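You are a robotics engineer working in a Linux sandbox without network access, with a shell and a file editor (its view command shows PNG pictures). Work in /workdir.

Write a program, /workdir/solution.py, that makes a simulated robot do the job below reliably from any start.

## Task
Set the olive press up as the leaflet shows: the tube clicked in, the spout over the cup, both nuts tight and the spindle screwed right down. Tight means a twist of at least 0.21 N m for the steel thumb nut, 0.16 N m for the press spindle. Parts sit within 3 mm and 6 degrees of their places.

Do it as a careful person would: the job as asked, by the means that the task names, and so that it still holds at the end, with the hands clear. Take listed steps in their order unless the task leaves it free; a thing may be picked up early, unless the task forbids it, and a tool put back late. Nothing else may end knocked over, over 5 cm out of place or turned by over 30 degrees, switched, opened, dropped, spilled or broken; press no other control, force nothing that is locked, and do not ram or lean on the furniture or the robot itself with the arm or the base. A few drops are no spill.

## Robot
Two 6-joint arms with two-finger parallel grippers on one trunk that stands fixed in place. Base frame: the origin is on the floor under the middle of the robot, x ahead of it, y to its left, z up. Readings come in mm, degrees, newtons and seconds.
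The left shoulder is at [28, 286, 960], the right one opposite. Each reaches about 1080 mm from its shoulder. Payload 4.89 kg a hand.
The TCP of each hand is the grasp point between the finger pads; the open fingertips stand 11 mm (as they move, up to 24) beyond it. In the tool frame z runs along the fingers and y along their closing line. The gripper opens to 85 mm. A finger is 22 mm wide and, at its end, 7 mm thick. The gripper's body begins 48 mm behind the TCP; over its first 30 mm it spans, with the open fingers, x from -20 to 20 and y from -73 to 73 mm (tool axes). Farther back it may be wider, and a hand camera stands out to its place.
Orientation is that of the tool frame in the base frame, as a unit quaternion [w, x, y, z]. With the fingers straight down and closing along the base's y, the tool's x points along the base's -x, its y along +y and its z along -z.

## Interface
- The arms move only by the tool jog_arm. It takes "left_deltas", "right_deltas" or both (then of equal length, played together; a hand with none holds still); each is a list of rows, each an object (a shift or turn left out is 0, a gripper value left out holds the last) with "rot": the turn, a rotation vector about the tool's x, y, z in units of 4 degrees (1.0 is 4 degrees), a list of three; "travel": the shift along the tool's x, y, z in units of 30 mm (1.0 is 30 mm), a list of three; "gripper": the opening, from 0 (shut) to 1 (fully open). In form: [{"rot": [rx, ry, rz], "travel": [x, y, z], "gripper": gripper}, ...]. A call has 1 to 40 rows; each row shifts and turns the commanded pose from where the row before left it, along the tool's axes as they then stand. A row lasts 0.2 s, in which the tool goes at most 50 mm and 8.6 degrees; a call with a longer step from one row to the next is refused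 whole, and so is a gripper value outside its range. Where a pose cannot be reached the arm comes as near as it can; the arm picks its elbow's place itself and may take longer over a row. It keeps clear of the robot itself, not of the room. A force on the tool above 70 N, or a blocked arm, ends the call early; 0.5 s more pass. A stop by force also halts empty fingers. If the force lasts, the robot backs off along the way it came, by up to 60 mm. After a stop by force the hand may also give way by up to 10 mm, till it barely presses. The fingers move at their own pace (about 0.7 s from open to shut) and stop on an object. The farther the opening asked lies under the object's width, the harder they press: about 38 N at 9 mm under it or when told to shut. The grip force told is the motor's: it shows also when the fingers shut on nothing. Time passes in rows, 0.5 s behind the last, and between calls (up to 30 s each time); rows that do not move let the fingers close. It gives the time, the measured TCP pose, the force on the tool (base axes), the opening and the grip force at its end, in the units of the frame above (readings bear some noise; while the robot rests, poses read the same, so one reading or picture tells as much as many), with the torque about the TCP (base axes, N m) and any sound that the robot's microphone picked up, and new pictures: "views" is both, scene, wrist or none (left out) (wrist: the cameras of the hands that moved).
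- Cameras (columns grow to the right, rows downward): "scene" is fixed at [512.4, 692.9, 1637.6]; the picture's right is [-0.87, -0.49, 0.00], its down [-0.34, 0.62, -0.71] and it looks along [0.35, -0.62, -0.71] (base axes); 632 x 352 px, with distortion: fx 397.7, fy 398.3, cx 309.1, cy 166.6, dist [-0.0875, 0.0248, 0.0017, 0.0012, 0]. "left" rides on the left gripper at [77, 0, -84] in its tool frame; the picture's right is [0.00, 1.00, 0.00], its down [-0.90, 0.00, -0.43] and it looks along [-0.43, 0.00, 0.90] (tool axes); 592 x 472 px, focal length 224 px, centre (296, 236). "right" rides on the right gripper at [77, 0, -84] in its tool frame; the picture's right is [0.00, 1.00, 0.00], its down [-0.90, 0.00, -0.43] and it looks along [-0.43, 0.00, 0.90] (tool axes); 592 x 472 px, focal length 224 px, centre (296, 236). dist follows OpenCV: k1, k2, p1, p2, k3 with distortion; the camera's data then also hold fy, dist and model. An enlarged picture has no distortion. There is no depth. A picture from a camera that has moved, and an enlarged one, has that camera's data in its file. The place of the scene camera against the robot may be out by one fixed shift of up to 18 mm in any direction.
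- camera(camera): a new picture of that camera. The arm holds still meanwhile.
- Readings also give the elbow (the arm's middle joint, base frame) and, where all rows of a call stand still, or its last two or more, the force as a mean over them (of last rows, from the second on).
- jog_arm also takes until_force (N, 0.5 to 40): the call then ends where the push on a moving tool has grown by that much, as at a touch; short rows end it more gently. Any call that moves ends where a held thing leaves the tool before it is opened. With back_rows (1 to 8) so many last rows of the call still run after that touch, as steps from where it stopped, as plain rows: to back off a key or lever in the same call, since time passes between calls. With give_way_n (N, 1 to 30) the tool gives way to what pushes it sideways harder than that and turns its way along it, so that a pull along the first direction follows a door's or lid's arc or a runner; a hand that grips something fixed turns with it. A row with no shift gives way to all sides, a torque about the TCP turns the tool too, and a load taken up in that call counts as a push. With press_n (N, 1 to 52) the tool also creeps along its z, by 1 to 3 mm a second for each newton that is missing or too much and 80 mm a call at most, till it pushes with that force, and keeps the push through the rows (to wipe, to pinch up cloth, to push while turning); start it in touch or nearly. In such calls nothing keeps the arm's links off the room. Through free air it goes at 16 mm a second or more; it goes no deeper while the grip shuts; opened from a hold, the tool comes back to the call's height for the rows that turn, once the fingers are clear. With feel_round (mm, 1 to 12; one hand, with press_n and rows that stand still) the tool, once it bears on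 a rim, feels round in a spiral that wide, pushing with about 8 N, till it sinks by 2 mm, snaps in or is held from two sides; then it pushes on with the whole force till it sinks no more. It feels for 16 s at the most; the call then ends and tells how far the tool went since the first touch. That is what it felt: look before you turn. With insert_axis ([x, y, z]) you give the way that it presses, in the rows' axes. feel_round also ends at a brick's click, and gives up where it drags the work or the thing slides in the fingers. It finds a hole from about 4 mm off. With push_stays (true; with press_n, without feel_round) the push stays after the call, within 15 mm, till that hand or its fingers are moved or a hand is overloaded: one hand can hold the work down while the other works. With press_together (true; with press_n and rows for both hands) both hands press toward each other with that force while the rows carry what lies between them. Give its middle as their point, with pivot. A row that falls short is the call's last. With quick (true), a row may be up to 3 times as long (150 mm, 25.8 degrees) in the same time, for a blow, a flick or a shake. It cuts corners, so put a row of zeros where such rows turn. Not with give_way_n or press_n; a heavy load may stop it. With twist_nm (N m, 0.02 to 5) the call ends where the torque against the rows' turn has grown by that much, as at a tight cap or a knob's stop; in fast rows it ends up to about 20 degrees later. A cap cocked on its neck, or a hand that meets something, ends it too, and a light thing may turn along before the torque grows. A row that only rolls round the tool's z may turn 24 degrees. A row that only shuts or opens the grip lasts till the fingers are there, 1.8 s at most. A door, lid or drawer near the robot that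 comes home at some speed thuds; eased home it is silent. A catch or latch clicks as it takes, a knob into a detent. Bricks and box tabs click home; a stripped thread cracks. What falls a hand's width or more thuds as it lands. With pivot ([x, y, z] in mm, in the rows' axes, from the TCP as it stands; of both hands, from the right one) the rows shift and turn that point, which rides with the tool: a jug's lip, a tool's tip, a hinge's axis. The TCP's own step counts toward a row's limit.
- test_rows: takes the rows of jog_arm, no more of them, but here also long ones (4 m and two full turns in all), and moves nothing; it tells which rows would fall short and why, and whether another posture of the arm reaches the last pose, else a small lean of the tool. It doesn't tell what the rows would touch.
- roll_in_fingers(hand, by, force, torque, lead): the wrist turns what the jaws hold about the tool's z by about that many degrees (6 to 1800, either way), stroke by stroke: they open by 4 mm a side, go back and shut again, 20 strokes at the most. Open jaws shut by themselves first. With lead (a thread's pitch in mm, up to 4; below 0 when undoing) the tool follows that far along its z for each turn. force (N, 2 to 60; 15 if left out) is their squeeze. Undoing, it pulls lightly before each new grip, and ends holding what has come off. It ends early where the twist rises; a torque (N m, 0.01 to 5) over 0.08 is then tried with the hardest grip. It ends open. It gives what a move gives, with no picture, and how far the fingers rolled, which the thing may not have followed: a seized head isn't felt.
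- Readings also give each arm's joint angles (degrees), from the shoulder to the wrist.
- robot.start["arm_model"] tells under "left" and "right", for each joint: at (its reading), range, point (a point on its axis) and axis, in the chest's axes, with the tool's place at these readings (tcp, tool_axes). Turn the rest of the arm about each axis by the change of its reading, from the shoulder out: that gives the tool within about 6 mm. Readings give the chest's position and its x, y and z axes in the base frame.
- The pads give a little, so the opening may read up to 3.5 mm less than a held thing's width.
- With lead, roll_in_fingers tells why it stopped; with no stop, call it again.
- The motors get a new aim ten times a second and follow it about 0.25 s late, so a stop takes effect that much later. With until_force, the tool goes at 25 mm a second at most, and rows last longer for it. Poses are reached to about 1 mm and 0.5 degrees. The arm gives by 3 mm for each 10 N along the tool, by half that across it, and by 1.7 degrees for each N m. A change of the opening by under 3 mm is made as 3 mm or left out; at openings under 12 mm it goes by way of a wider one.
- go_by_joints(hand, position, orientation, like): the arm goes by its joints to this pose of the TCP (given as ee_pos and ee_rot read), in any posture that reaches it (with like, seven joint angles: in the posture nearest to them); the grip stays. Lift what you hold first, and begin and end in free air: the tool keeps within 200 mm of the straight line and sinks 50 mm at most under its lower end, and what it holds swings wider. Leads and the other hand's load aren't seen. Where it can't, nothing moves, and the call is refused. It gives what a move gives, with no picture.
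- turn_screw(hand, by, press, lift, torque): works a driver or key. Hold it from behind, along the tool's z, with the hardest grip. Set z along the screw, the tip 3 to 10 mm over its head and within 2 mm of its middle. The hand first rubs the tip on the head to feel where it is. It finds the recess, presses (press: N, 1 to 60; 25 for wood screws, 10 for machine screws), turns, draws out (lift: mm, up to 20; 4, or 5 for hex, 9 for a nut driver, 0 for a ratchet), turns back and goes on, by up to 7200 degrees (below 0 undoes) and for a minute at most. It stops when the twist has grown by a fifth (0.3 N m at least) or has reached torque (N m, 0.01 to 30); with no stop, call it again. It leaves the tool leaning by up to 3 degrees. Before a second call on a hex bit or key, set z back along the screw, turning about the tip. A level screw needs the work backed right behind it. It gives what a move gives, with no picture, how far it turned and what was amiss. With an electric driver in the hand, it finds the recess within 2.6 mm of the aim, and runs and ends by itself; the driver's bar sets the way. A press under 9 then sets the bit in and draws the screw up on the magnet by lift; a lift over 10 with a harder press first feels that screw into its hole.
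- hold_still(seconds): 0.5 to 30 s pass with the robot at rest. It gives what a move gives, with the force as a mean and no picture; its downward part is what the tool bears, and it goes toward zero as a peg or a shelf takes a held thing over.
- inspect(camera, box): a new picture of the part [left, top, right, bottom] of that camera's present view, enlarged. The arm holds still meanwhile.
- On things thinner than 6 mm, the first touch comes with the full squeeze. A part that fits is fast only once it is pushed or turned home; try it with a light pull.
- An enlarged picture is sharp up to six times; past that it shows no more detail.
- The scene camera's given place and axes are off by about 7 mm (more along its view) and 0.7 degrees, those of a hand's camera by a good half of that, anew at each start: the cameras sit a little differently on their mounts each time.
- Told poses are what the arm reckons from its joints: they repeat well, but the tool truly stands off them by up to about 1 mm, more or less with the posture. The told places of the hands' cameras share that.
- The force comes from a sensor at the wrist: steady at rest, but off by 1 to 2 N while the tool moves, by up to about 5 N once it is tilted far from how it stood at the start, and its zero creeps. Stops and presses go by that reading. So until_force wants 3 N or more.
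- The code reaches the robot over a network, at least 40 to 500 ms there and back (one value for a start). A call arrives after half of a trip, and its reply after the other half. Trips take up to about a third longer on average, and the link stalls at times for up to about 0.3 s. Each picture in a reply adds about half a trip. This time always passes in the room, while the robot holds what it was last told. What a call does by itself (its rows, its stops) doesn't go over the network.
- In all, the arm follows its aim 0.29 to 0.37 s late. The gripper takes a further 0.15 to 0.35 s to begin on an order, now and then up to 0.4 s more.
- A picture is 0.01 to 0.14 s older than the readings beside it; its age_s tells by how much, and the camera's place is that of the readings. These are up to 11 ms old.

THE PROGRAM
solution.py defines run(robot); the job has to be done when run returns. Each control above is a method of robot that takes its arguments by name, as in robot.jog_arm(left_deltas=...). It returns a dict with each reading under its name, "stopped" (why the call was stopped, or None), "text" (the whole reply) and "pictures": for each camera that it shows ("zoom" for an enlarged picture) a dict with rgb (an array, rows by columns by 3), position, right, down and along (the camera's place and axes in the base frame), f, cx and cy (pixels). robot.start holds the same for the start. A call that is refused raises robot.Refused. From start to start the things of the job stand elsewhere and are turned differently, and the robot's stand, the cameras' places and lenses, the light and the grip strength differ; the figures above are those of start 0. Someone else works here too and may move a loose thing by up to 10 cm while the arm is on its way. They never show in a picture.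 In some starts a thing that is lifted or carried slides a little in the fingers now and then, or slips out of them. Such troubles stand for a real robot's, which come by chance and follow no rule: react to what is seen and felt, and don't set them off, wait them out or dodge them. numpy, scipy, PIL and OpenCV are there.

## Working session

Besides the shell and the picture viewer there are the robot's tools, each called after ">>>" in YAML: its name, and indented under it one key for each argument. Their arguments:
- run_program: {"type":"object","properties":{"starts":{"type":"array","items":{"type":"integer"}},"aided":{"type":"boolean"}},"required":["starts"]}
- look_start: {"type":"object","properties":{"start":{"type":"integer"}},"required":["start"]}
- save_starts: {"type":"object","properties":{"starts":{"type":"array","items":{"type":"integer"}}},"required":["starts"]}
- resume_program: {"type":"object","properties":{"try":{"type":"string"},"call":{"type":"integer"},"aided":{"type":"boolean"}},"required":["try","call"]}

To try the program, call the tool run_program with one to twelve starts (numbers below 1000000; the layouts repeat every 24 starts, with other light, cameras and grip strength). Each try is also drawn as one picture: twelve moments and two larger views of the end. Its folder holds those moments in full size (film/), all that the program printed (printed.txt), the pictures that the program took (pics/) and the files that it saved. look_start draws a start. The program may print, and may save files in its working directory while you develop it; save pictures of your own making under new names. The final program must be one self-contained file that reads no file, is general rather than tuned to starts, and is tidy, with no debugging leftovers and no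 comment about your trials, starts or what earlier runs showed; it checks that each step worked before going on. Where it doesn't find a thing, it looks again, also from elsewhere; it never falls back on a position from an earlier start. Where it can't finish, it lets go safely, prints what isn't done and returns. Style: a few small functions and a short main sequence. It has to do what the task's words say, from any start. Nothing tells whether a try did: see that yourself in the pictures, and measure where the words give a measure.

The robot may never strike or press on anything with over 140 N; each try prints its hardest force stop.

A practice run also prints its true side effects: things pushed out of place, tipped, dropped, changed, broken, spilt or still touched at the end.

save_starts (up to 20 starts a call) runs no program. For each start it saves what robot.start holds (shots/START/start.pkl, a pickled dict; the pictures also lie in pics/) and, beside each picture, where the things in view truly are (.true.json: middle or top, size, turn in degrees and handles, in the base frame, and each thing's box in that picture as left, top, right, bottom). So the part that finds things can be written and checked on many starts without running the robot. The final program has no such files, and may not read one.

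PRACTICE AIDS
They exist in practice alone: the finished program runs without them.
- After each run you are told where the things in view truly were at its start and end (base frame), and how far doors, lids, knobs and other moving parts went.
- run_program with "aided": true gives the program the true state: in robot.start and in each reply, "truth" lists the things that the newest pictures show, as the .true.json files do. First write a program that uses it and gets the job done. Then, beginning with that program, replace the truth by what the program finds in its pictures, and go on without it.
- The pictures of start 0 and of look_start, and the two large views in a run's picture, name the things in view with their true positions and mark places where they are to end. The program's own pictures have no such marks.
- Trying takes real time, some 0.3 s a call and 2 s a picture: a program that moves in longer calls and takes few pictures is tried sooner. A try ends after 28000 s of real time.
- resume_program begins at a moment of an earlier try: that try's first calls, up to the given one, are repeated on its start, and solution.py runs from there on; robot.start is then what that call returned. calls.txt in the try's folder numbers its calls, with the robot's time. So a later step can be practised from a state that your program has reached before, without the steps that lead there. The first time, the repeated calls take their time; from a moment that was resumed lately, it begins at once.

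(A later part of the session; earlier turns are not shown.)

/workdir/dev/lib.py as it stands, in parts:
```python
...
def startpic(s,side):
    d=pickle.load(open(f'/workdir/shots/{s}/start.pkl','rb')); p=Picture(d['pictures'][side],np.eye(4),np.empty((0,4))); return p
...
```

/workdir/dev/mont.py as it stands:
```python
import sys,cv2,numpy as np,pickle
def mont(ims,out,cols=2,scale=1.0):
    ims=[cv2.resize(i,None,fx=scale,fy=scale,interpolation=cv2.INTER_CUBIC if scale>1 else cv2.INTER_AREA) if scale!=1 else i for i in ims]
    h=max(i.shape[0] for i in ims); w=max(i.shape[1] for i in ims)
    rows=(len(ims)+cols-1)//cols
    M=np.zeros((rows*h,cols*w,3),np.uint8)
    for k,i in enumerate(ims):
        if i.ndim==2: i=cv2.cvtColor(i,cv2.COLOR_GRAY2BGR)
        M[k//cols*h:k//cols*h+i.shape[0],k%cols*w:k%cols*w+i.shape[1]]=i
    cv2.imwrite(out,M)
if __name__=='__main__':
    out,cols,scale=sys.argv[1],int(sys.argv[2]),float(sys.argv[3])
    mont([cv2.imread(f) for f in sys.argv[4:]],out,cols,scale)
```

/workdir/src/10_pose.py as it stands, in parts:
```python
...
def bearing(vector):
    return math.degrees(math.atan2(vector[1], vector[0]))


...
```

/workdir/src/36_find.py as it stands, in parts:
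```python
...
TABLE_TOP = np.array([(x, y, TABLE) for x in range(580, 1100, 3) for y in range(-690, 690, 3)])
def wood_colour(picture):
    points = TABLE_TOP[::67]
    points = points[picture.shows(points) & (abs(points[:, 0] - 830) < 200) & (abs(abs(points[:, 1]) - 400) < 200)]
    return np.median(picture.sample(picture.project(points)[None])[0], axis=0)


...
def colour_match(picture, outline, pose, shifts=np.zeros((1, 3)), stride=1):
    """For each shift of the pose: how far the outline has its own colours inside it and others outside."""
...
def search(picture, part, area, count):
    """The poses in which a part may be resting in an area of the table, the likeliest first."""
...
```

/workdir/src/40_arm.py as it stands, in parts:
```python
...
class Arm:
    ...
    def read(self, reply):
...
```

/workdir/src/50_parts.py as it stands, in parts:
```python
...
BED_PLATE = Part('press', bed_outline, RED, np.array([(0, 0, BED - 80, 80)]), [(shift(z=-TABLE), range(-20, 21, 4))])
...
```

>>> run_program:
  starts: [0,1,2,8,10,13]
  aided: true

```text
start 0: the program ran to its end; ended at 954 s after 431 calls; force stops 0; side effects: press beam is still touched; picture: runs/024_start0/film.png
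truly, at the start (base frame, mm): blue tasting cup middle [898.0, 396.0, 763.0], turned -112.0 degrees; spouted oil pan middle [830.0, 234.0, 752.0], turned -97.0 degrees; woven press mat middle [927.0, -250.0, 806.0], turned -16.0 degrees; woven press mat middle [913.0, -300.0, 806.0], turned -16.0 degrees; steel press disc middle [871.0, -450.0, 806.0], turned -16.0 degrees; woven press mat middle [899.0, -350.0, 806.0], turned -16.0 degrees; woven press mat middle [885.0, -400.0, 806.0], turned -16.0 degrees; wooden pressure block middle [708.0, -277.0, 758.0], turned -121.0 degrees; red cross beam middle [1030.0, 297.0, 752.0], turned 66.0 degrees; centre tube middle [692.0, 248.0, 751.0], turned 73.0 degrees; steel thumb nut middle [656.0, -437.0, 748.0], turned -103.0 degrees; steel thumb nut middle [723.0, -400.0, 748.0], turned -131.0 degrees; press spindle middle [727.0, -472.0, 781.0], turned -97.0 degrees
truly, at the end (base frame, mm): blue tasting cup middle [753.0, -51.0, 777.0], turned -121.0 degrees; spouted oil pan middle [855.0, -51.0, 822.0], turned -90.0 degrees; woven press mat middle [868.0, -51.0, 853.0], turned -46.0 degrees; woven press mat middle [869.0, -52.0, 843.0], turned -26.0 degrees; steel press disc middle [868.0, -51.0, 836.0], turned 80.0 degrees; woven press mat middle [868.0, -52.0, 819.0], turned 58.0 degrees; woven press mat middle [868.0, -52.0, 829.0], turned 84.0 degrees; wooden pressure block middle [871.0, -51.0, 876.0], turned -102.0 degrees; red cross beam middle [870.0, -49.0, 939.0], turned -90.0 degrees; centre tube middle [870.0, -51.0, 845.0], turned 144.0 degrees; steel thumb nut middle [656.0, -437.0, 748.0], turned -103.0 degrees; steel thumb nut middle [723.0, -400.0, 748.0], turned -131.0 degrees; press spindle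 middle [727.0, -472.0, 781.0], turned -97.0 degrees; leaflet middle [1163.0, -114.0, 873.0], turned -93.0 degrees; mat rack middle [899.0, -350.0, 761.0], turned -106.0 degrees; spindle block middle [727.0, -472.0, 755.0], turned -97.0 degrees

start 1: the program ran to its end; ended at 881 s after 398 calls; force stops 0; side effects: none; picture: runs/024_start1/film.png
truly, at the start (base frame, mm): blue tasting cup middle [796.0, 456.0, 763.0], turned 71.0 degrees; spouted oil pan middle [726.0, 211.0, 752.0], turned -81.0 degrees; woven press mat middle [933.0, -246.0, 806.0], turned -5.0 degrees; woven press mat middle [928.0, -297.0, 806.0], turned -5.0 degrees; steel press disc middle [914.0, -453.0, 806.0], turned -5.0 degrees; woven press mat middle [923.0, -349.0, 806.0], turned -5.0 degrees; woven press mat middle [919.0, -401.0, 806.0], turned -5.0 degrees; wooden pressure block middle [713.0, -242.0, 758.0], turned -143.0 degrees; red cross beam middle [977.0, 360.0, 752.0], turned -155.0 degrees; centre tube middle [696.0, 414.0, 751.0], turned 80.0 degrees; steel thumb nut middle [679.0, -410.0, 748.0], turned 164.0 degrees; steel thumb nut middle [755.0, -359.0, 748.0], turned -71.0 degrees; press spindle middle [774.0, -566.0, 757.0], turned -114.0 degrees
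truly, at the end (base frame, mm): blue tasting cup middle [754.0, -50.0, 777.0], turned 60.0 degrees; spouted oil pan middle [855.0, -51.0, 822.0], turned -90.0 degrees; woven press mat middle [868.0, -52.0, 843.0], turned -29.0 degrees; woven press mat middle [870.0, -50.0, 853.0], turned -26.0 degrees; steel press disc middle [867.0, -52.0, 836.0], turned 6.0 degrees; woven press mat middle [867.0, -52.0, 829.0], turned -36.0 degrees; woven press mat middle [867.0, -52.0, 819.0], turned -4.0 degrees; wooden pressure block middle [869.0, -51.0, 876.0], turned -173.0 degrees; red cross beam middle [870.0, -50.0, 916.0], turned 90.0 degrees; centre tube middle [869.0, -51.0, 845.0], turned -174.0 degrees; steel thumb nut middle [679.0, -410.0, 748.0], turned 164.0 degrees; steel thumb nut middle [755.0, -359.0, 748.0], turned -71.0 degrees; press spindle middle [774.0, -566.0, 757.0], turned -114.0 degrees; leaflet middle [1168.0, -128.0, 873.0], turned -94.0 degrees; spindle block middle [750.0, -462.0, 755.0], turned -90.0 degrees; mat rack middle [923.0, -349.0, 761.0], turned -95.0 degrees

start 2: the program crashed; ended at 458 s after 205 calls; force stops 0; side effects: none; picture: runs/024_start2/film.png
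truly, at the start (base frame, mm): blue tasting cup middle [851.0, 450.0, 763.0], turned -118.0 degrees; spouted oil pan middle [719.0, 306.0, 752.0], turned -80.0 degrees; woven press mat middle [916.0, -132.0, 806.0], turned 5.0 degrees; woven press mat middle [921.0, -184.0, 806.0], turned 5.0 degrees; steel press disc middle [936.0, -339.0, 806.0], turned 5.0 degrees; woven press mat middle [926.0, -236.0, 806.0], turned 5.0 degrees; woven press mat middle [931.0, -288.0, 806.0], turned 5.0 degrees; wooden pressure block middle [659.0, -138.0, 758.0], turned -17.0 degrees; red cross beam middle [990.0, 434.0, 752.0], turned 90.0 degrees; centre tube middle [735.0, 498.0, 751.0], turned -74.0 degrees; steel thumb nut middle [646.0, -257.0, 748.0], turned 146.0 degrees; steel thumb nut middle [779.0, -250.0, 748.0], turned 120.0 degrees; press spindle middle [721.0, -377.0, 776.0], turned 80.0 degrees; spindle block middle [685.0, -370.0, 755.0], turned -108.0 degrees
truly, at the end (base frame, mm): blue tasting cup middle [753.0, 50.0, 777.0], turned -129.0 degrees; spouted oil pan middle [856.0, 49.0, 822.0], turned -90.0 degrees; woven press mat middle [916.0, -132.0, 808.0], turned 5.0 degrees; woven press mat middle [869.0, 49.0, 819.0], turned 76.0 degrees; steel press disc middle [936.0, -339.0, 808.0], turned 5.0 degrees; woven press mat middle [869.0, 49.0, 829.0], turned 84.0 degrees; woven press mat middle [931.0, -288.0, 808.0], turned 5.0 degrees; wooden pressure block middle [659.0, -138.0, 758.0], turned -17.0 degrees; red cross beam middle [990.0, 434.0, 752.0], turned 90.0 degrees; centre tube middle [871.0, 49.0, 845.0], turned 172.0 degrees; steel thumb nut middle [646.0, -257.0, 748.0], turned 146.0 degrees; steel thumb nut middle [779.0, -250.0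, 748.0], turned 120.0 degrees; press spindle middle [721.0, -377.0, 776.0], turned 80.0 degrees; spindle block middle [685.0, -370.0, 755.0], turned -108.0 degrees
Traceback (most recent call last):
  File "solution.py", line 1154, in run
    A, goal = get(arms, part, parts, shift(z=z))
              ~~~^^^^^^^^^^^^^^^^^^^^^^^^^^^^^^^
  File "solution.py", line 1118, in get
    try: return bring(arms, part, parts, seat)
                ~~~~~^^^^^^^^^^^^^^^^^^^^^^^^^
  File "solution.py", line 1005, in bring
    arm, thing = find(arms, part, loose)
                 ~~~~^^^^^^^^^^^^^^^^^^^
  File "solution.py", line 826, in find
    look_round(arm, view, parts)
    ~~~~~~~~~~^^^^^^^^^^^^^^^^^^
  File "solution.py", line 1065, in look_round
    _look_round(arm, *a); _shot('round', _PICS[-1:], [(t.part.outline, t.pose) for t in arm.things], arm.press)
    ~~~~~~~~~~~^^^^^^^^^
  File "solution.py", line 794, in look_round
    picture = overview(arm, view, arm.press[1, 3])
  File "solution.py", line 775, in overview
    arm.go(arm.viewpoint(target, distance, pointing(-arm.outwards * azimuth, tilt)))
    ~~~~~~^^^^^^^^^^^^^^^^^^^^^^^^^^^^^^^^^^^^^^^^^^^^^^^^^^^^^^^^^^^^^^^^^^^^^^^^^^
  File "solution.py", line 602, in go
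    self.travel(goal)
    ~~~~~~~~~~~^^^^^^
  File "solution.py", line 586, in travel
    self.read(self.robot.go_by_joints(
              ~~~~~~~~~~~~~~~~~~~~~~~^
  File "solution.py", line 1032, in g
    r = f(**kw)
Refused: it found no way there; nothing moved

start 8: the program crashed; ended at 809 s after 361 calls; force stops 0; side effects: none; picture: runs/024_start8/film.png
truly, at the start (base frame, mm): blue tasting cup middle [926.0, 401.0, 763.0], turned -28.0 degrees; spouted oil pan middle [788.0, 182.0, 752.0], turned 33.0 degrees; woven press mat middle [910.0, -283.0, 806.0], turned 2.0 degrees; woven press mat middle [912.0, -335.0, 806.0], turned 2.0 degrees; steel press disc middle [919.0, -491.0, 806.0], turned 2.0 degrees; woven press mat middle [915.0, -387.0, 806.0], turned 2.0 degrees; woven press mat middle [917.0, -439.0, 806.0], turned 2.0 degrees; wooden pressure block middle [752.0, -267.0, 758.0], turned -171.0 degrees; red cross beam middle [1021.0, 125.0, 752.0], turned -65.0 degrees; centre tube middle [787.0, 438.0, 751.0], turned 67.0 degrees; steel thumb nut middle [691.0, -385.0, 748.0], turned 115.0 degrees; steel thumb nut middle [806.0, -387.0, 748.0], turned 74.0 degrees; press spindle middle [716.0, -482.0, 757.0], turned 33.0 degrees; spindle block middle [756.0, -455.0, 755.0], turned -88.0 degrees
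truly, at the end (base frame, mm): blue tasting cup middle [800.0, -49.0, 779.0], turned -48.0 degrees; spouted oil pan middle [906.0, -50.0, 822.0], turned -95.0 degrees; woven press mat middle [921.0, -50.0, 843.0], turned -15.0 degrees; woven press mat middle [918.0, -52.0, 829.0], turned 84.0 degrees; steel press disc middle [919.0, -52.0, 836.0], turned 55.0 degrees; woven press mat middle [918.0, -52.0, 819.0], turned -9.0 degrees; woven press mat middle [918.0, -51.0, 853.0], turned 44.0 degrees; wooden pressure block middle [920.0, -50.0, 876.0], turned -151.0 degrees; red cross beam middle [1021.0, 125.0, 752.0], turned -65.0 degrees; centre tube middle [920.0, -51.0, 845.0], turned 172.0 degrees; steel thumb nut middle [691.0, -385.0, 748.0], turned 115.0 degrees; steel thumb nut middle [806.0, -387.0, 748.0], turned 74.0 degrees; press spindle middle [716.0, -482.0, 757.0], turned 33.0 degrees; spindle block middle [756.0, -455.0, 755.0], turned -88.0 degrees; mat rack middle [915.0, -387.0, 761.0], turned -88.0 degrees
Traceback (most recent call last):
  File "solution.py", line 1169, in run
    A, goal = get(arms, part, parts, shift(z=SHOULDERS))
              ~~~^^^^^^^^^^^^^^^^^^^^^^^^^^^^^^^^^^^^^^^
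  File "solution.py", line 1120, in get
    raise Trouble('gave up')
<run_path>.Trouble: gave up

start 10: the program crashed; ended at 425 s after 165 calls; force stops 0; side effects: none; picture: runs/024_start10/film.png
truly, at the start (base frame, mm): blue tasting cup middle [839.0, 324.0, 763.0], turned 126.0 degrees; spouted oil pan middle [735.0, 153.0, 752.0], turned -80.0 degrees; woven press mat middle [939.0, -331.0, 806.0], turned -11.0 degrees; woven press mat middle [930.0, -383.0, 806.0], turned -11.0 degrees; steel press disc middle [901.0, -536.0, 806.0], turned -11.0 degrees; woven press mat middle [920.0, -434.0, 806.0], turned -11.0 degrees; woven press mat middle [910.0, -485.0, 806.0], turned -11.0 degrees; wooden pressure block middle [656.0, -328.0, 758.0], turned 35.0 degrees; red cross beam middle [972.0, 232.0, 752.0], turned 99.0 degrees; centre tube middle [762.0, 424.0, 751.0], turned 75.0 degrees; steel thumb nut middle [665.0, -491.0, 748.0], turned -102.0 degrees; steel thumb nut middle [784.0, -367.0, 748.0], turned 3.0 degrees; press spindle middle [779.0, -498.0, 781.0], turned -90.0 degrees
truly, at the end (base frame, mm): blue tasting cup middle [752.0, -99.0, 777.0], turned 125.0 degrees; spouted oil pan middle [721.0, 159.0, 752.0], turned -87.0 degrees; woven press mat middle [939.0, -331.0, 806.0], turned -11.0 degrees; woven press mat middle [930.0, -383.0, 806.0], turned -11.0 degrees; steel press disc middle [901.0, -536.0, 806.0], turned -11.0 degrees; woven press mat middle [920.0, -434.0, 806.0], turned -11.0 degrees; woven press mat middle [910.0, -485.0, 806.0], turned -11.0 degrees; wooden pressure block middle [656.0, -328.0, 758.0], turned 35.0 degrees; red cross beam middle [972.0, 232.0, 752.0], turned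 99.0 degrees; centre tube middle [762.0, 424.0, 751.0], turned 75.0 degrees; steel thumb nut middle [665.0, -491.0, 748.0], turned -102.0 degrees; steel thumb nut middle [784.0, -367.0, 748.0], turned 3.0 degrees; press spindle middle [779.0, -498.0, 781.0], turned -90.0 degrees; spindle block middle [779.0, -498.0, 755.0], turned -90.0 degrees
Traceback (most recent call last):
  File "solution.py", line 1143, in run
    A, goal = get(arms, part, parts, seat)
              ~~~^^^^^^^^^^^^^^^^^^^^^^^^^
  File "solution.py", line 1120, in get
    raise Trouble('gave up')
<run_path>.Trouble: gave up

start 13: the program crashed; ended at 540 s after 192 calls; force stops 0; side effects: none; picture: runs/024_start13/film.png
truly, at the start (base frame, mm): blue tasting cup middle [765.0, 334.0, 763.0], turned 104.0 degrees; spouted oil pan middle [742.0, 188.0, 752.0], turned -87.0 degrees; woven press mat middle [907.0, -261.0, 806.0], turned -2.0 degrees; woven press mat middle [905.0, -313.0, 806.0], turned -2.0 degrees; steel press disc middle [901.0, -469.0, 806.0], turned -2.0 degrees; woven press mat middle [904.0, -365.0, 806.0], turned -2.0 degrees; woven press mat middle [902.0, -417.0, 806.0], turned -2.0 degrees; wooden pressure block middle [726.0, -252.0, 758.0], turned -122.0 degrees; red cross beam middle [942.0, 264.0, 752.0], turned -56.0 degrees; centre tube middle [635.0, 322.0, 751.0], turned 176.0 degrees; steel thumb nut middle [778.0, -581.0, 748.0], turned -50.0 degrees; steel thumb nut middle [718.0, -381.0, 748.0], turned -159.0 degrees; press spindle middle [876.0, -604.0, 757.0], turned -180.0 degrees
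truly, at the end (base frame, mm): blue tasting cup middle [752.0, -50.0, 777.0], turned 75.0 degrees; spouted oil pan middle [856.0, -51.0, 822.0], turned -90.0 degrees; woven press mat middle [907.0, -261.0, 806.0], turned -2.0 degrees; woven press mat middle [905.0, -313.0, 806.0], turned -2.0 degrees; steel press disc middle [901.0, -469.0, 806.0], turned -2.0 degrees; woven press mat middle [904.0, -365.0, 806.0], turned -2.0 degrees; woven press mat middle [902.0, -417.0, 806.0], turned -2.0 degrees; wooden pressure block middle [726.0, -252.0, 758.0], turned -122.0 degrees; red cross beam middle [942.0, 264.0, 752.0], turned -56.0 degrees; centre tube middle [871.0, -51.0, 846.0], turned 173.0 degrees; steel thumb nut middle [778.0, -581.0, 748.0], turned -50.0 degrees; steel thumb nut middle [718.0, -381.0, 748.0], turned -159.0 degrees; press spindle middle [876.0, -604.0, 757.0], turned -180.0 degrees; spindle block middle [750.0, -462.0, 755.0], turned -90.0 degrees; mat rack middle [904.0, -365.0, 761.0], turned -92.0 degrees
Traceback (most recent call last):
  File "solution.py", line 1143, in run
    A, goal = get(arms, part, parts, seat)
              ~~~^^^^^^^^^^^^^^^^^^^^^^^^^
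  File "solution.py", line 1120, in get
    raise Trouble('gave up')
<run_path>.Trouble: gave up
```

```bash
cd /workdir; for s in 0 1; do echo "=== $s"; sed -n '/STATE block/,$p' runs/024_start$s/log.txt | cut -c1-220; done; for s in 2 8 10 13; do echo "=== $s"; grep -E "TROUBLE|TEXT|  at " runs/024_start$s/log.txt | cut -c1-260 | tail -14; done
```

```text
=== 0
[348 773s] STATE block
[352 781s] round left beam [1029.  297.] 0.90; spindle [936. 611.] 0.18;
[353 781s] closer beam [1028.52  296.54  740.  ] 0.82222223
[353 781s] plan beam 86.99 [  5.  83.  14. 113. 111.  69.] [ -2.  46.  93. 158. 109.  62.]
[357 795s] seen beam [ 0.26  1.   -0.   -0.01 -0.   -0.2 ] 0.6355599
[362 802s] there [-0.18  0.89 -0.   -0.    0.    0.09] 0.4042593
[364 805s] grip beam 41.70 38.00 [ 3.1 -0.6  3.8] [-0.12  0.22 -0.01]
[366 808s] lifted 40.50 [ 1.   0.  -4.3] [-0.16  0.25  0.04]
[369 812s] hold beam [-0.21  0.94  1.5  -0.06  0.21 -0.29] 0.72
[375 826s] lower [-0.15  1.88  2.14] [ 1.   0.5 -3.4] [-0.23  0.25  0.05] True
[382 844s] round right nut [ 723. -402.] 0.72; nut [ 658. -438.] 0.68; spindle [ 727. -474.] 0.68; stand [ 892. -478.] 0.39;
[387 859s] round left beam [800. 399.] 0.60; spindle [935. 611.] 0.18;
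[388 859s] closer beam [799.21 399.3  740.  ] 0.48963088
[388 859s] plan beam 86.82 [  0.  49.  88. 151. 117.  61.] [ 14.  63.  30. 102.  61. -74.]
[392 872s] seen beam [ 0.59  1.83 -0.   -0.01  0.    0.76] 0.63912576
[396 878s] there [-0.1  -0.02 -0.   -0.    0.    0.  ] 0.41409668
[398 881s] grip beam 40.00 37.80 [-0.2 -0.4  2.6] [-0.11  0.12  0.11]
[399 883s]    TEXT stopped in row 4 (left hand): the held thing left the tool; the commanded pose is now the measured one
[399 883s]    at [798.1 395.3 811.5] [0.4, 0.4, 1.3] 28.10
[399 883s] TROUBLE the left arm did not get through (stopped in row 4 (left hand): the held thing left the tool; the commanded pose is now the measured one) [('red cross beam', [796.0, 403.0, 752.0], 0)]
[405 897s] round right nut [ 724. -402.] 0.86; spindle [ 728. -476.] 0.77; nut [ 658. -437.] 0.61; stand [ 892. -478.] 0.30;
[410 911s] round left beam [794. 403.] 0.60; spindle [936. 612.] 0.17;
[411 911s] closer beam [795.32 402.15 740.  ] 0.60714287
[411 911s] plan beam 86.81 [ -0.  49.  89. 151. 117.  61.] [ 14.  63.  30. 102.  61. -74.]
[415 924s] seen beam [-0.68  1.1  -0.   -0.01  0.   -0.27] 0.60172826
[418 928s] there [ 0.1   0.18 -0.   -0.    0.    0.04] 0.4187042
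[420 931s] grip beam 40.00 37.90 [-0.8  0.6  2. ] [-0.32  0.07  0.02]
[422 934s] lifted 40.00 [ 1.2  0.8 -4.7] [-0.25  0.21  0.06]
[427 946s] hold beam [-1.23 -0.16  1.25  0.14 -0.1   0.2 ] 0.81
[427 946s] STATE over_beam
[431 954s] lower [-0.56 -0.02 22.51] [-0.9 -1.6 -8.5] [-0.09 -0.13  0.03] True
[431 954s] [([870.0, -49.0, 939.0], -90.0, 0)]
=== 1
[365 819s] STATE block
[369 827s] round left beam [977. 360.] 0.59; spindle [938. 612.] 0.18;
[370 827s] closer beam [976.6 361.4 740. ] 0.4848506
[370 827s] plan beam 89.20 [ -1.  64.  59. 151. 102.  21.] [ 14.  63.  30. 101.  61. -74.]
[374 840s] seen beam [ 2.11  0.27 -0.    0.   -0.    0.19] 0.46091893
[381 850s] there [ 0.25 -0.09 -0.    0.   -0.   -0.01] 0.4296379
[383 854s] grip beam 40.00 44.90 [-0.4 -0.4  1. ] [ 0.1  -0.16  0.06]
[385 856s] lifted 40.00 [ 1.  -0.7 -5.7] [0.07 0.14 0.05]
[389 865s] hold beam [-0.72  1.08 -0.09  0.24  0.13 -0.06] 0.85
[389 865s] STATE over_beam
[395 878s] lower [-0.    0.35  0.45] [-0.9  0.7 -3.7] [-0.04 -0.09  0.04] True
[395 878s] [([870.0, -49.0, 916.0], 90.0, 0)]
[398 881s] placed [ 0.45 -0.02  0.    0.    0.    0.09] 0.34417045 [([870.0, -50.0, 916.0], 90.0, 0)]
[398 881s] STATE beam
=== 2
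[137 306s]    TEXT heard: snap
=== 8
[140 319s]    TEXT heard: snap
[349 759s] TROUBLE no way to take the beam [('red cross beam', [1021.0, 125.0, 752.0], 0)]
[353 773s] TROUBLE no way to take the beam [('red cross beam', [1021.0, 125.0, 752.0], 0)]
[357 787s] TROUBLE no way to take the beam [('red cross beam', [1021.0, 125.0, 752.0], 0)]
[361 803s] TROUBLE no way to take the beam [('red cross beam', [1021.0, 125.0, 752.0], 0)]
=== 10
[82 207s] TROUBLE no free way for the left arm [('spouted oil pan', [734.0, 151.0, 796.0], 1)]
[109 280s] TROUBLE no free way for the left arm [('spouted oil pan', [730.0, 154.0, 795.0], 1)]
[136 352s] TROUBLE no free way for the left arm [('spouted oil pan', [726.0, 156.0, 796.0], 1)]
[163 422s] TROUBLE no free way for the left arm [('spouted oil pan', [722.0, 157.0, 795.0], 2)]
=== 13
[117 287s]    TEXT stopped in row 16 (left hand): the held thing left the tool; the commanded pose is now the measured one
[117 287s]    at [856.4 -47.3 906. ] [0.0, -0.4, 0.4] 10.50
[117 287s] TROUBLE the left arm did not get through (stopped in row 16 (left hand): the held thing left the tool; the commanded pose is now the measured one) [('centre tube', [871.0, -51.0, 846.0], 0)]
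[144 372s] TROUBLE the tube was not found [('centre tube', [871.0, -51.0, 846.0], 0)]
[168 456s] TROUBLE the tube was not found [('centre tube', [871.0, -51.0, 846.0], 0)]
[192 540s] TROUBLE the tube was not found [('centre tube', [871.0, -51.0, 846.0], 0)]
```

```bash
cd /workdir && for s in 0 1 2 8 10 13; do echo $s $(ls -l --time-style=full-iso runs/024_start$s | awk 'NR>1{print substr($7,1,8)}' | sort | sed -n '1p;$p') $(stat -c '%y' runs/024_start$s/f00*round.jpg | sort | head -1 | cut -c12-19) ; done; ls runs/024_start0/pics | wc -l; head -30 runs/024_start0/calls.txt; nproc; ls runs/024_start0 | grep -v '^f0'
```

```text
0 00:00:00 07:42:11 07:24:06
1 00:00:00 07:41:16 07:24:24
2 00:00:00 07:32:34 07:24:14
8 00:00:00 07:40:36 07:24:28
10 00:00:00 07:31:38 07:23:56
13 00:00:00 07:34:04 07:24:21
184
1 2.1 s jog_arm
2 4.5 s jog_arm
3 5.8 s jog_arm
4 5.9 s inspect
5 12.9 s jog_arm
6 14.2 s jog_arm
7 14.3 s inspect
8 20.0 s jog_arm
9 21.4 s jog_arm
10 21.5 s inspect
11 29.7 s jog_arm
12 31.0 s jog_arm
13 31.1 s inspect
14 39.9 s jog_arm
15 42.2 s jog_arm
16 43.6 s jog_arm
17 43.7 s inspect
18 51.3 s jog_arm
19 52.6 s jog_arm
20 52.7 s inspect
21 58.4 s jog_arm
22 59.8 s jog_arm
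23 59.9 s inspect
24 68.1 s jog_arm
25 69.4 s jog_arm
26 69.5 s inspect
27 78.3 s jog_arm
28 80.7 s jog_arm
29 82.0 s jog_arm
30 82.1 s inspect
2
calls.txt
film
film.png
log.txt
pics
printed.txt
solution.py
state_block.pkl
state_cal.pkl
state_cup.pkl
state_layer0.pkl
state_layer1.pkl
state_layer2.pkl
state_layer3.pkl
state_layer4.pkl
state_over_beam.pkl
state_pan.pkl
state_tube.pkl
```

View /workdir/runs/024_start8/film.png

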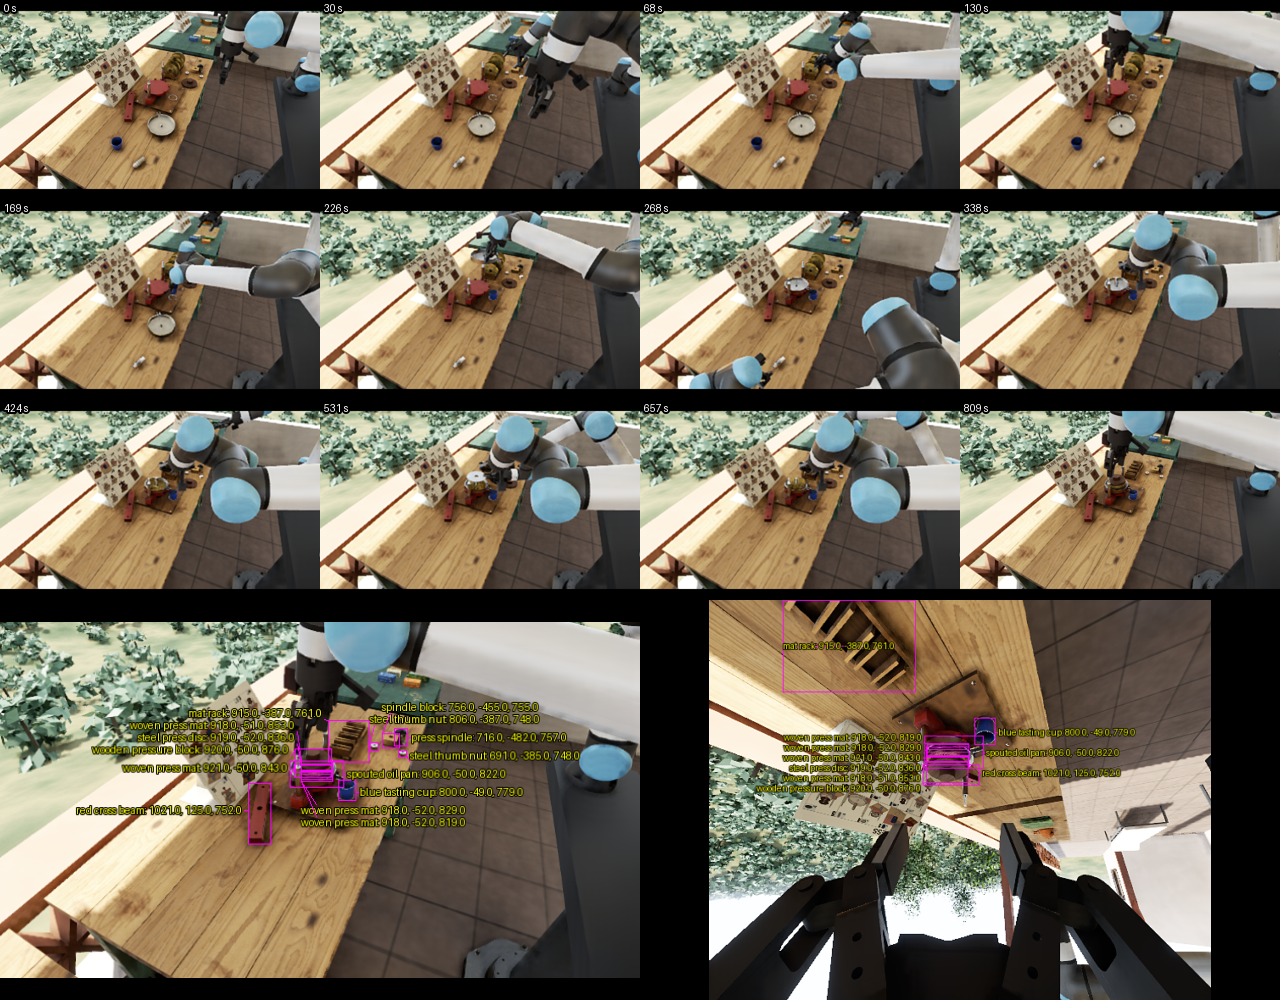

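```bash
cd /workdir && cat > dev/p1.py <<'E'
exec(open('/workdir/dev/lib.py').read())
out={}
for s in range(24):
    r=[]
    for side in('left','right'):
        p=startpic(s,side); p.wood=wood_colour(p)
        c=search(p,BED_PLATE,TABLE_TOP,1)
        r+=[(T[:2,3].round().tolist(),round(bearing(T[:,0])),round(float(colour_match(p,bed_outline,T)[0]),2)) for T in c]
    print(s,r)
E
python3 dev/p1.py 2>&1 | grep -v Warn; sed -n '1,/STATE pan/p' runs/024_start8/log.txt | cut -c1-200; tail -5 runs/024_start2/log.txt | cut -c1-200;  sed -n '/STATE cup/,/TROUBLE/p' runs/024_start10/log.txt | cut -c1-200
```

```text
0 [([862.0, -30.0], 12, 0.44), ([868.0, -66.0], -8, 0.34)]
1 [([868.0, -27.0], 12, 0.32), ([865.0, -69.0], -12, 0.33)]
2 [([883.0, 393.0], 20, 0.26), ([871.0, 72.0], 12, 0.41)]
3 [([868.0, -24.0], 12, 0.29), ([823.0, 381.0], -20, 0.28)]
4 [([868.0, 15.0], 8, 0.45), ([862.0, 24.0], 12, 0.31)]
5 [([868.0, -21.0], -12, 0.37), ([862.0, 333.0], -8, 0.25)]
6 [([853.0, 15.0], 4, 0.39), ([862.0, 15.0], 12, 0.33)]
7 [([856.0, -75.0], 8, 0.48), ([859.0, -105.0], -4, 0.34)]
8 [([913.0, -24.0], 16, 0.41), ([916.0, -36.0], 8, 0.37)]
9 [([871.0, -24.0], 12, 0.38), ([862.0, -72.0], -12, 0.41)]
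10 [([859.0, -129.0], -16, 0.42), ([868.0, -87.0], 4, 0.33)]
11 [([862.0, -3.0], -4, 0.51), ([958.0, 252.0], 4, 0.3)]
12 [([871.0, 24.0], 12, 0.45), ([871.0, 3.0], 0, 0.44)]
13 [([862.0, -45.0], 4, 0.49), ([763.0, 270.0], -20, 0.36)]
14 [([859.0, 87.0], 20, 0.33), ([874.0, 54.0], 4, 0.51)]
15 [([862.0, 24.0], 12, 0.32), ([877.0, 30.0], 12, 0.29)]
16 [([868.0, 18.0], 8, 0.38), ([877.0, 27.0], 4, 0.42)]
17 [([853.0, 18.0], 8, 0.45), ([877.0, 9.0], 4, 0.58)]
18 [([862.0, 21.0], 8, 0.39), ([820.0, 426.0], 4, 0.4)]
19 [([865.0, -75.0], 12, 0.38)]
20 [([859.0, -30.0], 12, 0.42), ([826.0, 123.0], -8, 0.23)]
21 [([865.0, -33.0], 12, 0.42), ([865.0, -84.0], -16, 0.37)]
22 [([862.0, -33.0], 8, 0.39), ([910.0, 243.0], -4, 0.3)]
23 [([865.0, 60.0], 4, 0.39), ([859.0, 66.0], 12, 0.33)]
[4 6s] press [919. -54.] 0.00
[17 44s] calibrate right [ 1.41  4.3  -0.06  3.24  2.91  1.49  0.22  0.17  0.04] 0.86
[30 82s] calibrate left [-1.   -0.89 -0.01  0.59 -3.22  2.98  0.27  0.23 -0.14] 0.82
[33 87s] round right nut [ 806. -387.] 0.97; nut [ 691. -385.] 0.83; mat [ 915. -387.] 0.70; mat [ 913. -335.] 0.70; block [ 753. -267.] 0.60; mat [ 912. -283.] 0.50; spindle [ 716. -480.] 0.48; mat [
[37 114s] round left pan [786. 182.] 0.88; beam [1020.  125.] 0.73; cup [925. 400.] 0.65; tube [786. 438.] 0.56; spindle [995. 614.] 0.17;
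[37 114s] STATE cal
[39 130s] round left beam [1020.  125.] 0.68; tube [786. 438.] 0.52; pan [784. 181.] 0.49; cup [927. 402.] 0.46; spindle [947. 611.] 0.15;
[40 130s] closer cup [925.11 401.   740.  ] 0.96875
[40 130s] plan cup 107.77 [ -7.  57.  61. 130.  91.   2.] [ 24.  59.  56. 126.  93.  14.]
[44 148s] seen cup [ 1.98 -0.68  0.   -0.    0.   -0.  ] 0.9270833
[51 158s] there [ 0.69  0.17  0.   -0.   -0.    0.  ] 0.73503345
[53 161s] grip cup 53.20 27.90 [-0.5  0.1  0.3] [-0.04 -0.04 -0.01]
[55 164s] lifted 53.20 [-0.4  0.2 -1. ] [-0.04 -0.03 -0.01]
[58 170s] hold cup [-4.44  0.62  2.09 -0.03  0.87  0.02] 0.76
[63 178s] lower [0.49 0.36 2.67] [-0.1  0.4  0.1] [-0.08  0.   -0.01] True
[66 181s] placed [ 3.1  -0.21  0.    0.    0.    0.  ] 0.31413418 [([800.0, -49.0, 779.0], -48.0, 6)]
[66 181s] STATE cup
[70 187s] round left pan [786. 182.] 0.89; beam [1019.  125.] 0.73; tube [784. 434.] 0.41;
[71 187s] closer pan [778.24 194.06 740.  ] 0.8901151
[71 187s] plan pan 79.48 [ 14.  59.  52.  92.  94. -12.] [  22.   64.   40.  117.  106. -129.]
[75 206s] seen pan [-0.65 -0.75  0.01 -0.   -0.    0.41] 0.769199
[79 211s] there [-0.15 -0.38  0.01 -0.01 -0.01 -0.1 ] 0.5054575
[81 214s] grip pan 2.80 25.40 [ 1.7 -0.4  1. ] [0.04 0.15 0.08]
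[83 217s] lifted 2.80 [ 1.4 -0.7 -3.4] [-0.15  0.29  0.04]
[87 229s] hold pan [-7.33 -1.52  1.34  1.18  0.05 -1.57] 0.72
[93 240s] lower [ 0.16 -0.68 -3.6 ] [-0.4 -0.1 -2. ] [0.05 0.11 0.  ] False
[96 243s] placed [-0.45 -0.41  0.   -0.   -0.   -0.73] 0.6532098 [([906.0, -49.0, 822.0], -95.0, 0)]
[96 243s] STATE pan
[192 430s] lifted 10.10 [ 3.9 -1.9 -3.9] [ 0.21 -0.35  0.19]
[196 438s] hold mat [-1.41 -0.94  1.46 -0.03  0.4  -0.03] 0.70
[201 449s] lower [ 0.18 -0.18 -0.55] [ 5.7 -3.4 -3. ] [ 0.26 -0.36  0.72] False
[203 452s] layer 1 [([856.0, 49.0, 822.0], -90.0, 0), ([916.0, -132.0, 808.0], 5.0, 90), ([869.0, 49.0, 819.0], 76.0, 180), ([869.0, 49.0, 829.0], 84.0, 180), ([931.0, -288.0, 808.0], 5.0, 90)]
[203 452s] STATE layer1
[65 171s] STATE cup
[69 178s] round left beam [971. 231.] 0.88; pan [735. 153.] 0.74; tube [761. 422.] 0.35; spindle [940. 562.] 0.18;
[70 178s] closer pan [748.67 155.64 740.  ] 0.86854446
[70 178s] plan pan 87.14 [  8.  40.  95. 134.  90.  68.] [23. 66. 31. 97. 90. 73.]
[74 196s] seen pan [ 0.71  0.1   0.01 -0.   -0.    0.11] 0.7923074
[78 201s] there [ 0.37 -0.34  0.01 -0.   -0.   -0.09] 0.5124184
[80 204s] grip pan 4.00 33.00 [1.2 0.2 0.3] [0.11 0.04 0.12]
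[82 207s] lifted 4.40 [-0.4 -0.5 -4.3] [ 0.22  0.15 -0.02]
[82 207s] TROUBLE no free way for the left arm [('spouted oil pan', [734.0, 151.0, 796.0], 1)]
```

```bash
cd /workdir && python3 dev/mont.py /tmp/o.jpg 3 1 runs/024_start8/f0058_hold_cup.jpg runs/024_start8/f0066_look_cup.jpg runs/024_start8/f0075_look_pan.jpg runs/024_start8/f0087_hold_pan.jpg runs/024_start8/f0096_look_pan.jpg runs/024_start8/f0079_look_pan.jpg; grep -hE "hold |placed" runs/024_start*/log.txt | grep -E "cup|pan|placed|block" | cut -c1-150
```

```text
[55 161s] hold cup [ 0.06  0.33  0.06  0.02  0.86 -0.  ] 0.78
[62 171s] placed [-0.2  -0.91 -0.    0.    0.    0.  ] 0.8630617 [([753.0, -51.0, 777.0], -121.0, 0)]
[84 218s] hold pan [-0.48  0.8   1.26 -0.57 -0.25  1.45] 0.97
[91 229s] placed [-0.81 -0.16 -0.   -0.    0.    0.34] 0.67661947 [([855.0, -51.0, 822.0], -89.0, 0)]
[135 320s] placed [ 5.86 -0.46  0.    0.    0.    0.  ] 0.12015314 [([870.0, -51.0, 846.0], 145.0, 0)]
[339 758s] hold block [ 1.05  0.07 -0.09  0.21 -0.48  1.06] 0.72
[348 773s] placed [-2.37 -0.33 -0.    0.   -0.   -0.  ] 0.6113624 [([855.0, -51.0, 822.0], -90.0, 0), ([871.0, -51.0, 876.0], -102.0, 0)]
[54 167s] hold cup [ 0.07 -0.74  0.18 -0.04  0.92  0.  ] 0.85
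[63 181s] placed [-0.5   0.37  0.   -0.   -0.    0.  ] 0.69293153 [([754.0, -50.0, 777.0], 60.0, 0)]
[86 227s] hold pan [-4.27  0.51  2.92 -0.53 -1.09  5.68] 0.95
[93 238s] placed [-0.59  0.17 -0.   -0.    0.    0.  ] 0.8102304 [([856.0, -50.0, 822.0], -90.0, 0)]
[141 331s] placed [ 4.88 -0.32  0.    0.    0.    0.  ] 0.14903422 [([870.0, -51.0, 846.0], -174.0, 0)]
[358 808s] hold block [-0.14 -0.56 -0.23  0.47 -0.33  1.28] 0.77
[365 819s] placed [-1.64 -0.5   0.    0.    0.    0.  ] 0.80959964 [([855.0, -51.0, 822.0], -90.0, 0), ([869.0, -51.0, 876.0], -173.0, 0)]
[398 881s] placed [ 0.45 -0.02  0.    0.    0.    0.09] 0.34417045 [([870.0, -50.0, 916.0], 90.0, 0)]
[57 159s] hold cup [ 0.39 -0.69 -0.2  -0.03  0.88  0.  ] 0.82
[65 171s] placed [-0.05  0.17  0.    0.    0.    0.  ] 0.810799 [([752.0, -99.0, 777.0], 125.0, 0)]
[58 163s] hold cup [-2.68  0.16  0.99 -0.02 -1.67  0.01] 0.80
[67 176s] placed [-1.36  0.34 -0.    0.    0.    0.  ] 0.7222147 [([752.0, -50.0, 777.0], 75.0, 0)]
[88 219s] hold pan [-0.14 -0.24  1.16 -0.55  0.04  0.68] 0.95
[94 228s] placed [ 0.4  -0.22 -0.   -0.    0.   -0.04] 0.7673569 [([856.0, -51.0, 822.0], -90.0, 0)]
[56 163s] hold cup [ 0.35 -0.16 -0.05  0.02  0.9  -0.  ] 0.80
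[65 177s] placed [ 0.74  0.29  0.    0.   -0.   -0.  ] 0.8598173 [([753.0, 50.0, 777.0], -129.0, 0)]
[88 224s] hold pan [-0.57  0.98  0.74 -0.7  -0.27  1.77] 0.92
[96 236s] placed [ 0.67  0.43  0.01 -0.   -0.    0.66] 0.84301585 [([856.0, 50.0, 822.0], -90.0, 0)]
[126 293s] placed [2.93 0.08 0.   0.   0.   0.  ] 0.034144614 [([871.0, 49.0, 846.0], 172.0, 0)]
[58 170s] hold cup [-4.44  0.62  2.09 -0.03  0.87  0.02] 0.76
[66 181s] placed [ 3.1  -0.21  0.    0.    0.    0.  ] 0.31413418 [([800.0, -49.0, 779.0], -48.0, 6)]
[87 229s] hold pan [-7.33 -1.52  1.34  1.18  0.05 -1.57] 0.72
[96 243s] placed [-0.45 -0.41  0.   -0.   -0.   -0.73] 0.6532098 [([906.0, -49.0, 822.0], -95.0, 0)]
[127 303s] placed [ 7.53 -0.99  0.   -0.    0.   -0.  ] 0.1218386 [([921.0, -51.0, 846.0], 172.0, 0)]
[334 734s] hold block [-0.81  0.61 -0.03  0.15  0.02  0.64] 0.81
[343 748s] placed [-2.08 -0.03 -0.   -0.   -0.    0.  ] 0.5538065 [([906.0, -50.0, 822.0], -95.0, 0), ([920.0, -50.0, 876.0], -151.0, 0)]
```

View /tmp/o.jpg

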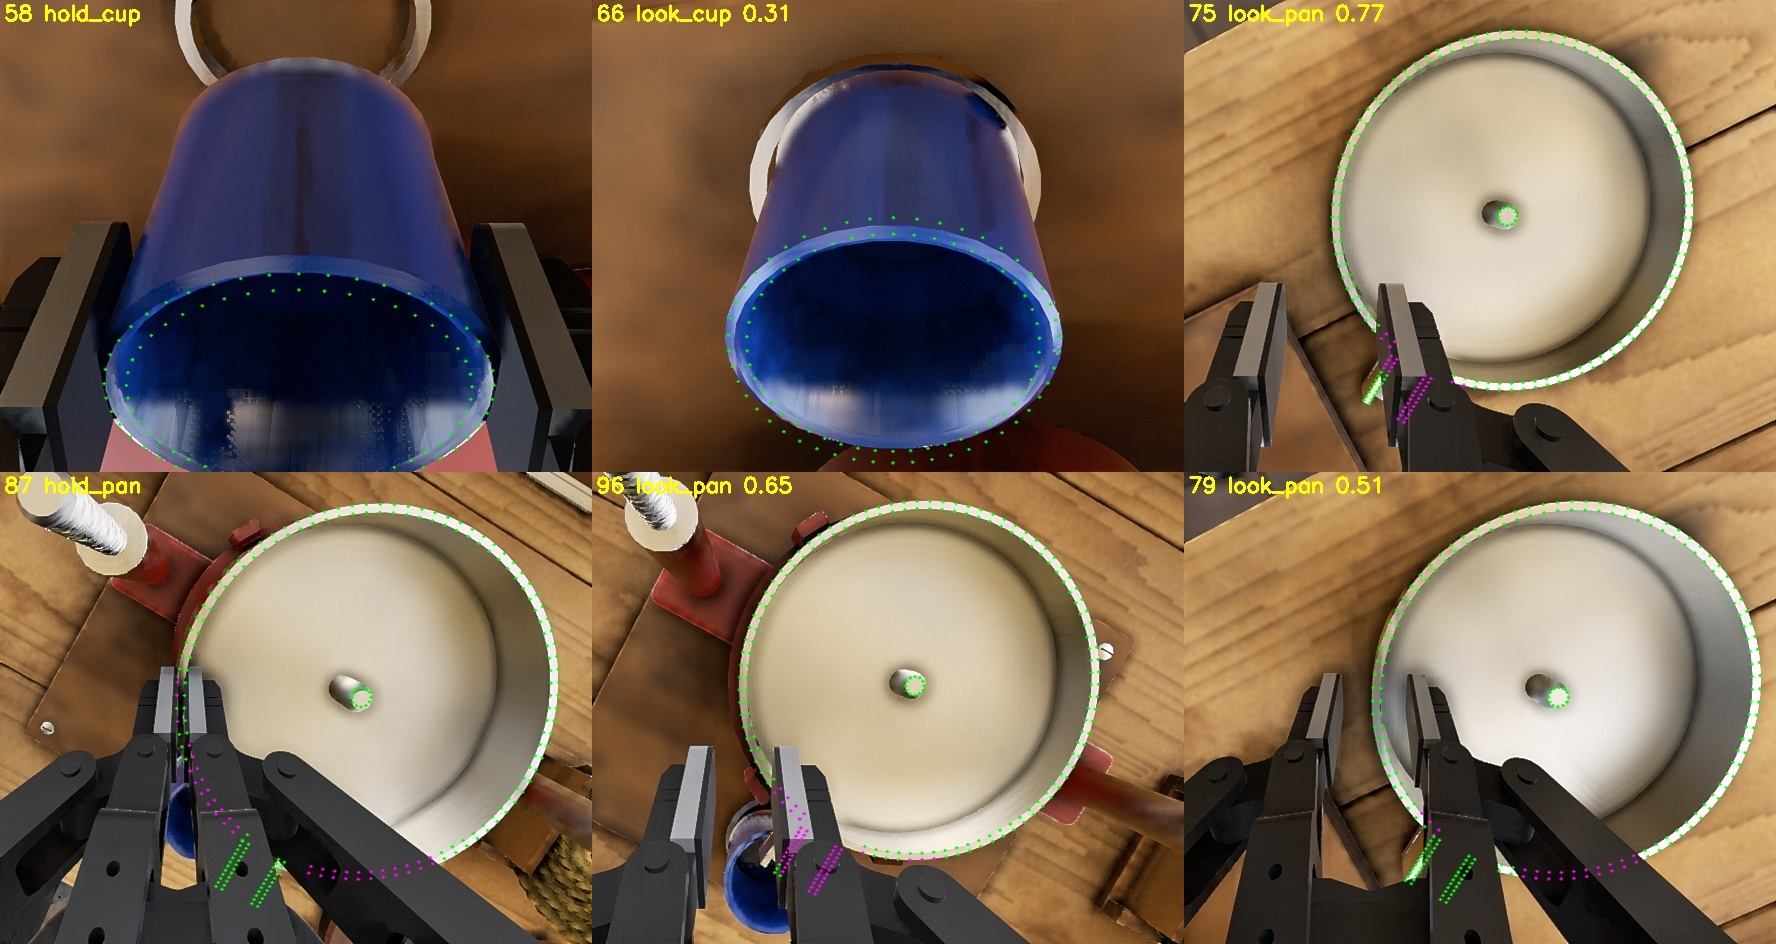

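```bash
cd /workdir && grep -B4 -A3 "left the tool" runs/014_start5/log.txt | cut -c1-220 | head -12; grep -B5 -A1 "TEXT stopped in row 16" runs/024_start13/log.txt | cut -c1-200; for s in 0 1 2 8 10 13; do echo $s $(grep -E "^\S+ \S+ hold" runs/024_start$s/log.txt | sed -E 's/.*hold (\w+) \[ *([-0-9.]+) +([-0-9.]+) +([-0-9.]+) +([-0-9.]+) +([-0-9.]+) +([-0-9.]+) *\] ([0-9.]+)/\1(\2,\4,ry\6)/'); done; grep -h "grip mat\|grip disc\|lifted" runs/024_start2/log.txt | tail -4; grep -h "lower" runs/024_start[018]/log.txt | cut -c1-120 | sed -n '4,8p;15,19p;25,29p'
```

```text
[99 235s] plan tube 105.30 [ -2.  46. 135. 227.  93. 168.] [ 22.  56.  69. 170.  92.   2.]
[104 258s] seen tube [-0.05  0.29 -0.8   1.01  0.18  0.  ] 0.66294444
[111 268s] there [ 0.01 -0.04  0.14 -0.04 -0.01  0.  ] 0.51517224
[113 271s] grip tube 21.60 37.90 [-0.5 -2.3  1.8] [ 0.22 -0.09  0.18]
[115 274s] lifted 21.60 [-0.5 -2.5 -1. ] [ 0.29 -0.09  0.23]
[117 287s]    TEXT stopped in row 16 (left hand): the held thing left the tool; the commanded pose is now the measured one
[117 287s]    at [856.4 -47.3 906. ] [0.0, -0.4, 0.4] 10.50
0 cup(0.06,0.06,ry0.86) pan(-0.48,1.26,ry-0.25) tube(-0.05,-1.38,ry-0.1) mat(1.93,-0.,ry0.41) mat(1.45,-3.1,ry0.37) disc(0.37,0.95,ry0.09) mat(-4.72,-3.26,ry-0.24) mat(-2.94,-3.56,ry-1.16) block(1.05,-0.09,ry-0.48) beam(-0.21,1.5,ry0.21) beam(-1.23,1.25,ry-0.1)
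1 cup(0.07,0.18,ry0.92) pan(-4.27,2.92,ry-1.09) tube(-0.84,0.03,ry0.61) mat(-0.79,0.68,ry-1.04) mat(-0.41,1.08,ry-1.57) disc(-0.71,-0.37,ry-1.1) mat(-4.7,-2.35,ry-1.47) mat(-1.28,-0.94,ry-0.16) block(-0.14,-0.23,ry-0.33) beam(-0.72,-0.09,ry0.13)
2 cup(0.35,-0.05,ry0.9) pan(-0.57,0.74,ry-0.27) tube(-0.5,-0.59,ry-0.06) mat(-1.54,2.17,ry1.11) mat(-1.41,1.46,ry0.4)
8 cup(-4.44,2.09,ry0.87) pan(-7.33,1.34,ry0.05) tube(0.34,-0.16,ry0.47) mat(0.61,2.01,ry-0.7) mat(-1.07,1.46,ry0.54) disc(-1.59,2.35,ry-0.02) mat(-1.42,0.64,ry-0.07) mat(-0.02,1.51,ry-0.23) block(-0.81,-0.03,ry0.02)
10 cup(0.39,-0.2,ry0.88)
13 cup(-2.68,0.99,ry-1.67) pan(-0.14,1.16,ry0.04)
[156 350s] grip mat 10.10 34.40 [ 3.1 -1.4 -2.8] [ 0.17 -0.21  0.1 ]
[158 353s] lifted 10.10 [ 3.  -1.6 -3.8] [ 0.21 -0.27  0.12]
[190 427s] grip mat 10.10 34.60 [ 3.8 -1.6 -3.1] [ 0.18 -0.31  0.17]
[192 430s] lifted 10.10 [ 3.9 -1.9 -3.9] [ 0.21 -0.35  0.19]
[178 399s] lower [ 0.16 -0.18 -0.21] [ 0.3  0.4 -2. ] [ 0.14 -0.3   0.02] False
[210 469s] lower [ 0.75 -0.36 -0.04] [ 0.1 -0.1 -2.1] [ 0.15 -0.33  0.08] False
[251 573s] lower [0.34 0.2  0.15] [-0.9 -0.6 -4.7] [ 0.09 -0.18  0.06] False
[280 638s] lower [ 0.19  0.09 -0.42] [-0.6  0.  -2.1] [ 0.19 -0.3   0.03] False
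[314 712s] lower [ 0.01 -0.15 -0.09] [-0.1 -1.  -2.2] [ 0.15 -0.35  0.2 ] False
[186 419s] lower [ 0.28 -0.16 -0.28] [-0.2  1.2  0.2] [-0.06  0.03 -0.18] False
[217 490s] lower [ 0.3  -0.25 -0.55] [-0.3  1.2  0.8] [-0.1   0.1  -0.19] False
[254 572s] lower [ 0.39 -0.07 -0.39] [-0.6  0.8 -2.5] [-0.16  0.16 -0.14] False
[298 682s] lower [-0.17  0.02  0.4 ] [-0.6  1.5  0.8] [-0.13  0.09 -0.24] False
[331 757s] lower [ 0.17 -0.2   0.31] [-0.5  1.5  0.2] [-0.08  0.03 -0.23] False
[171 386s] lower [-0.2   0.35 -0.95] [ 1.3 -4.4 -1.4] [ 0.02 -0.04  0.61] False
[208 463s] lower [-0.44 -0.31 -0.78] [ 1.8 -4.3 -1.4] [ 0.02 -0.02  0.63] False
[244 541s] lower [ 0.66 -0.38  0.05] [ 1.9 -4.1 -3.9] [-0.05  0.11  0.6 ] False
[276 614s] lower [ 0.32 -0.01  0.15] [ 1.7 -4.5 -0.9] [0.02 0.02 0.63] False
[308 684s] lower [-0.22 -0.06 -0.3 ] [ 1.9 -4.4 -2. ] [ 0.05 -0.1   0.66] False
```

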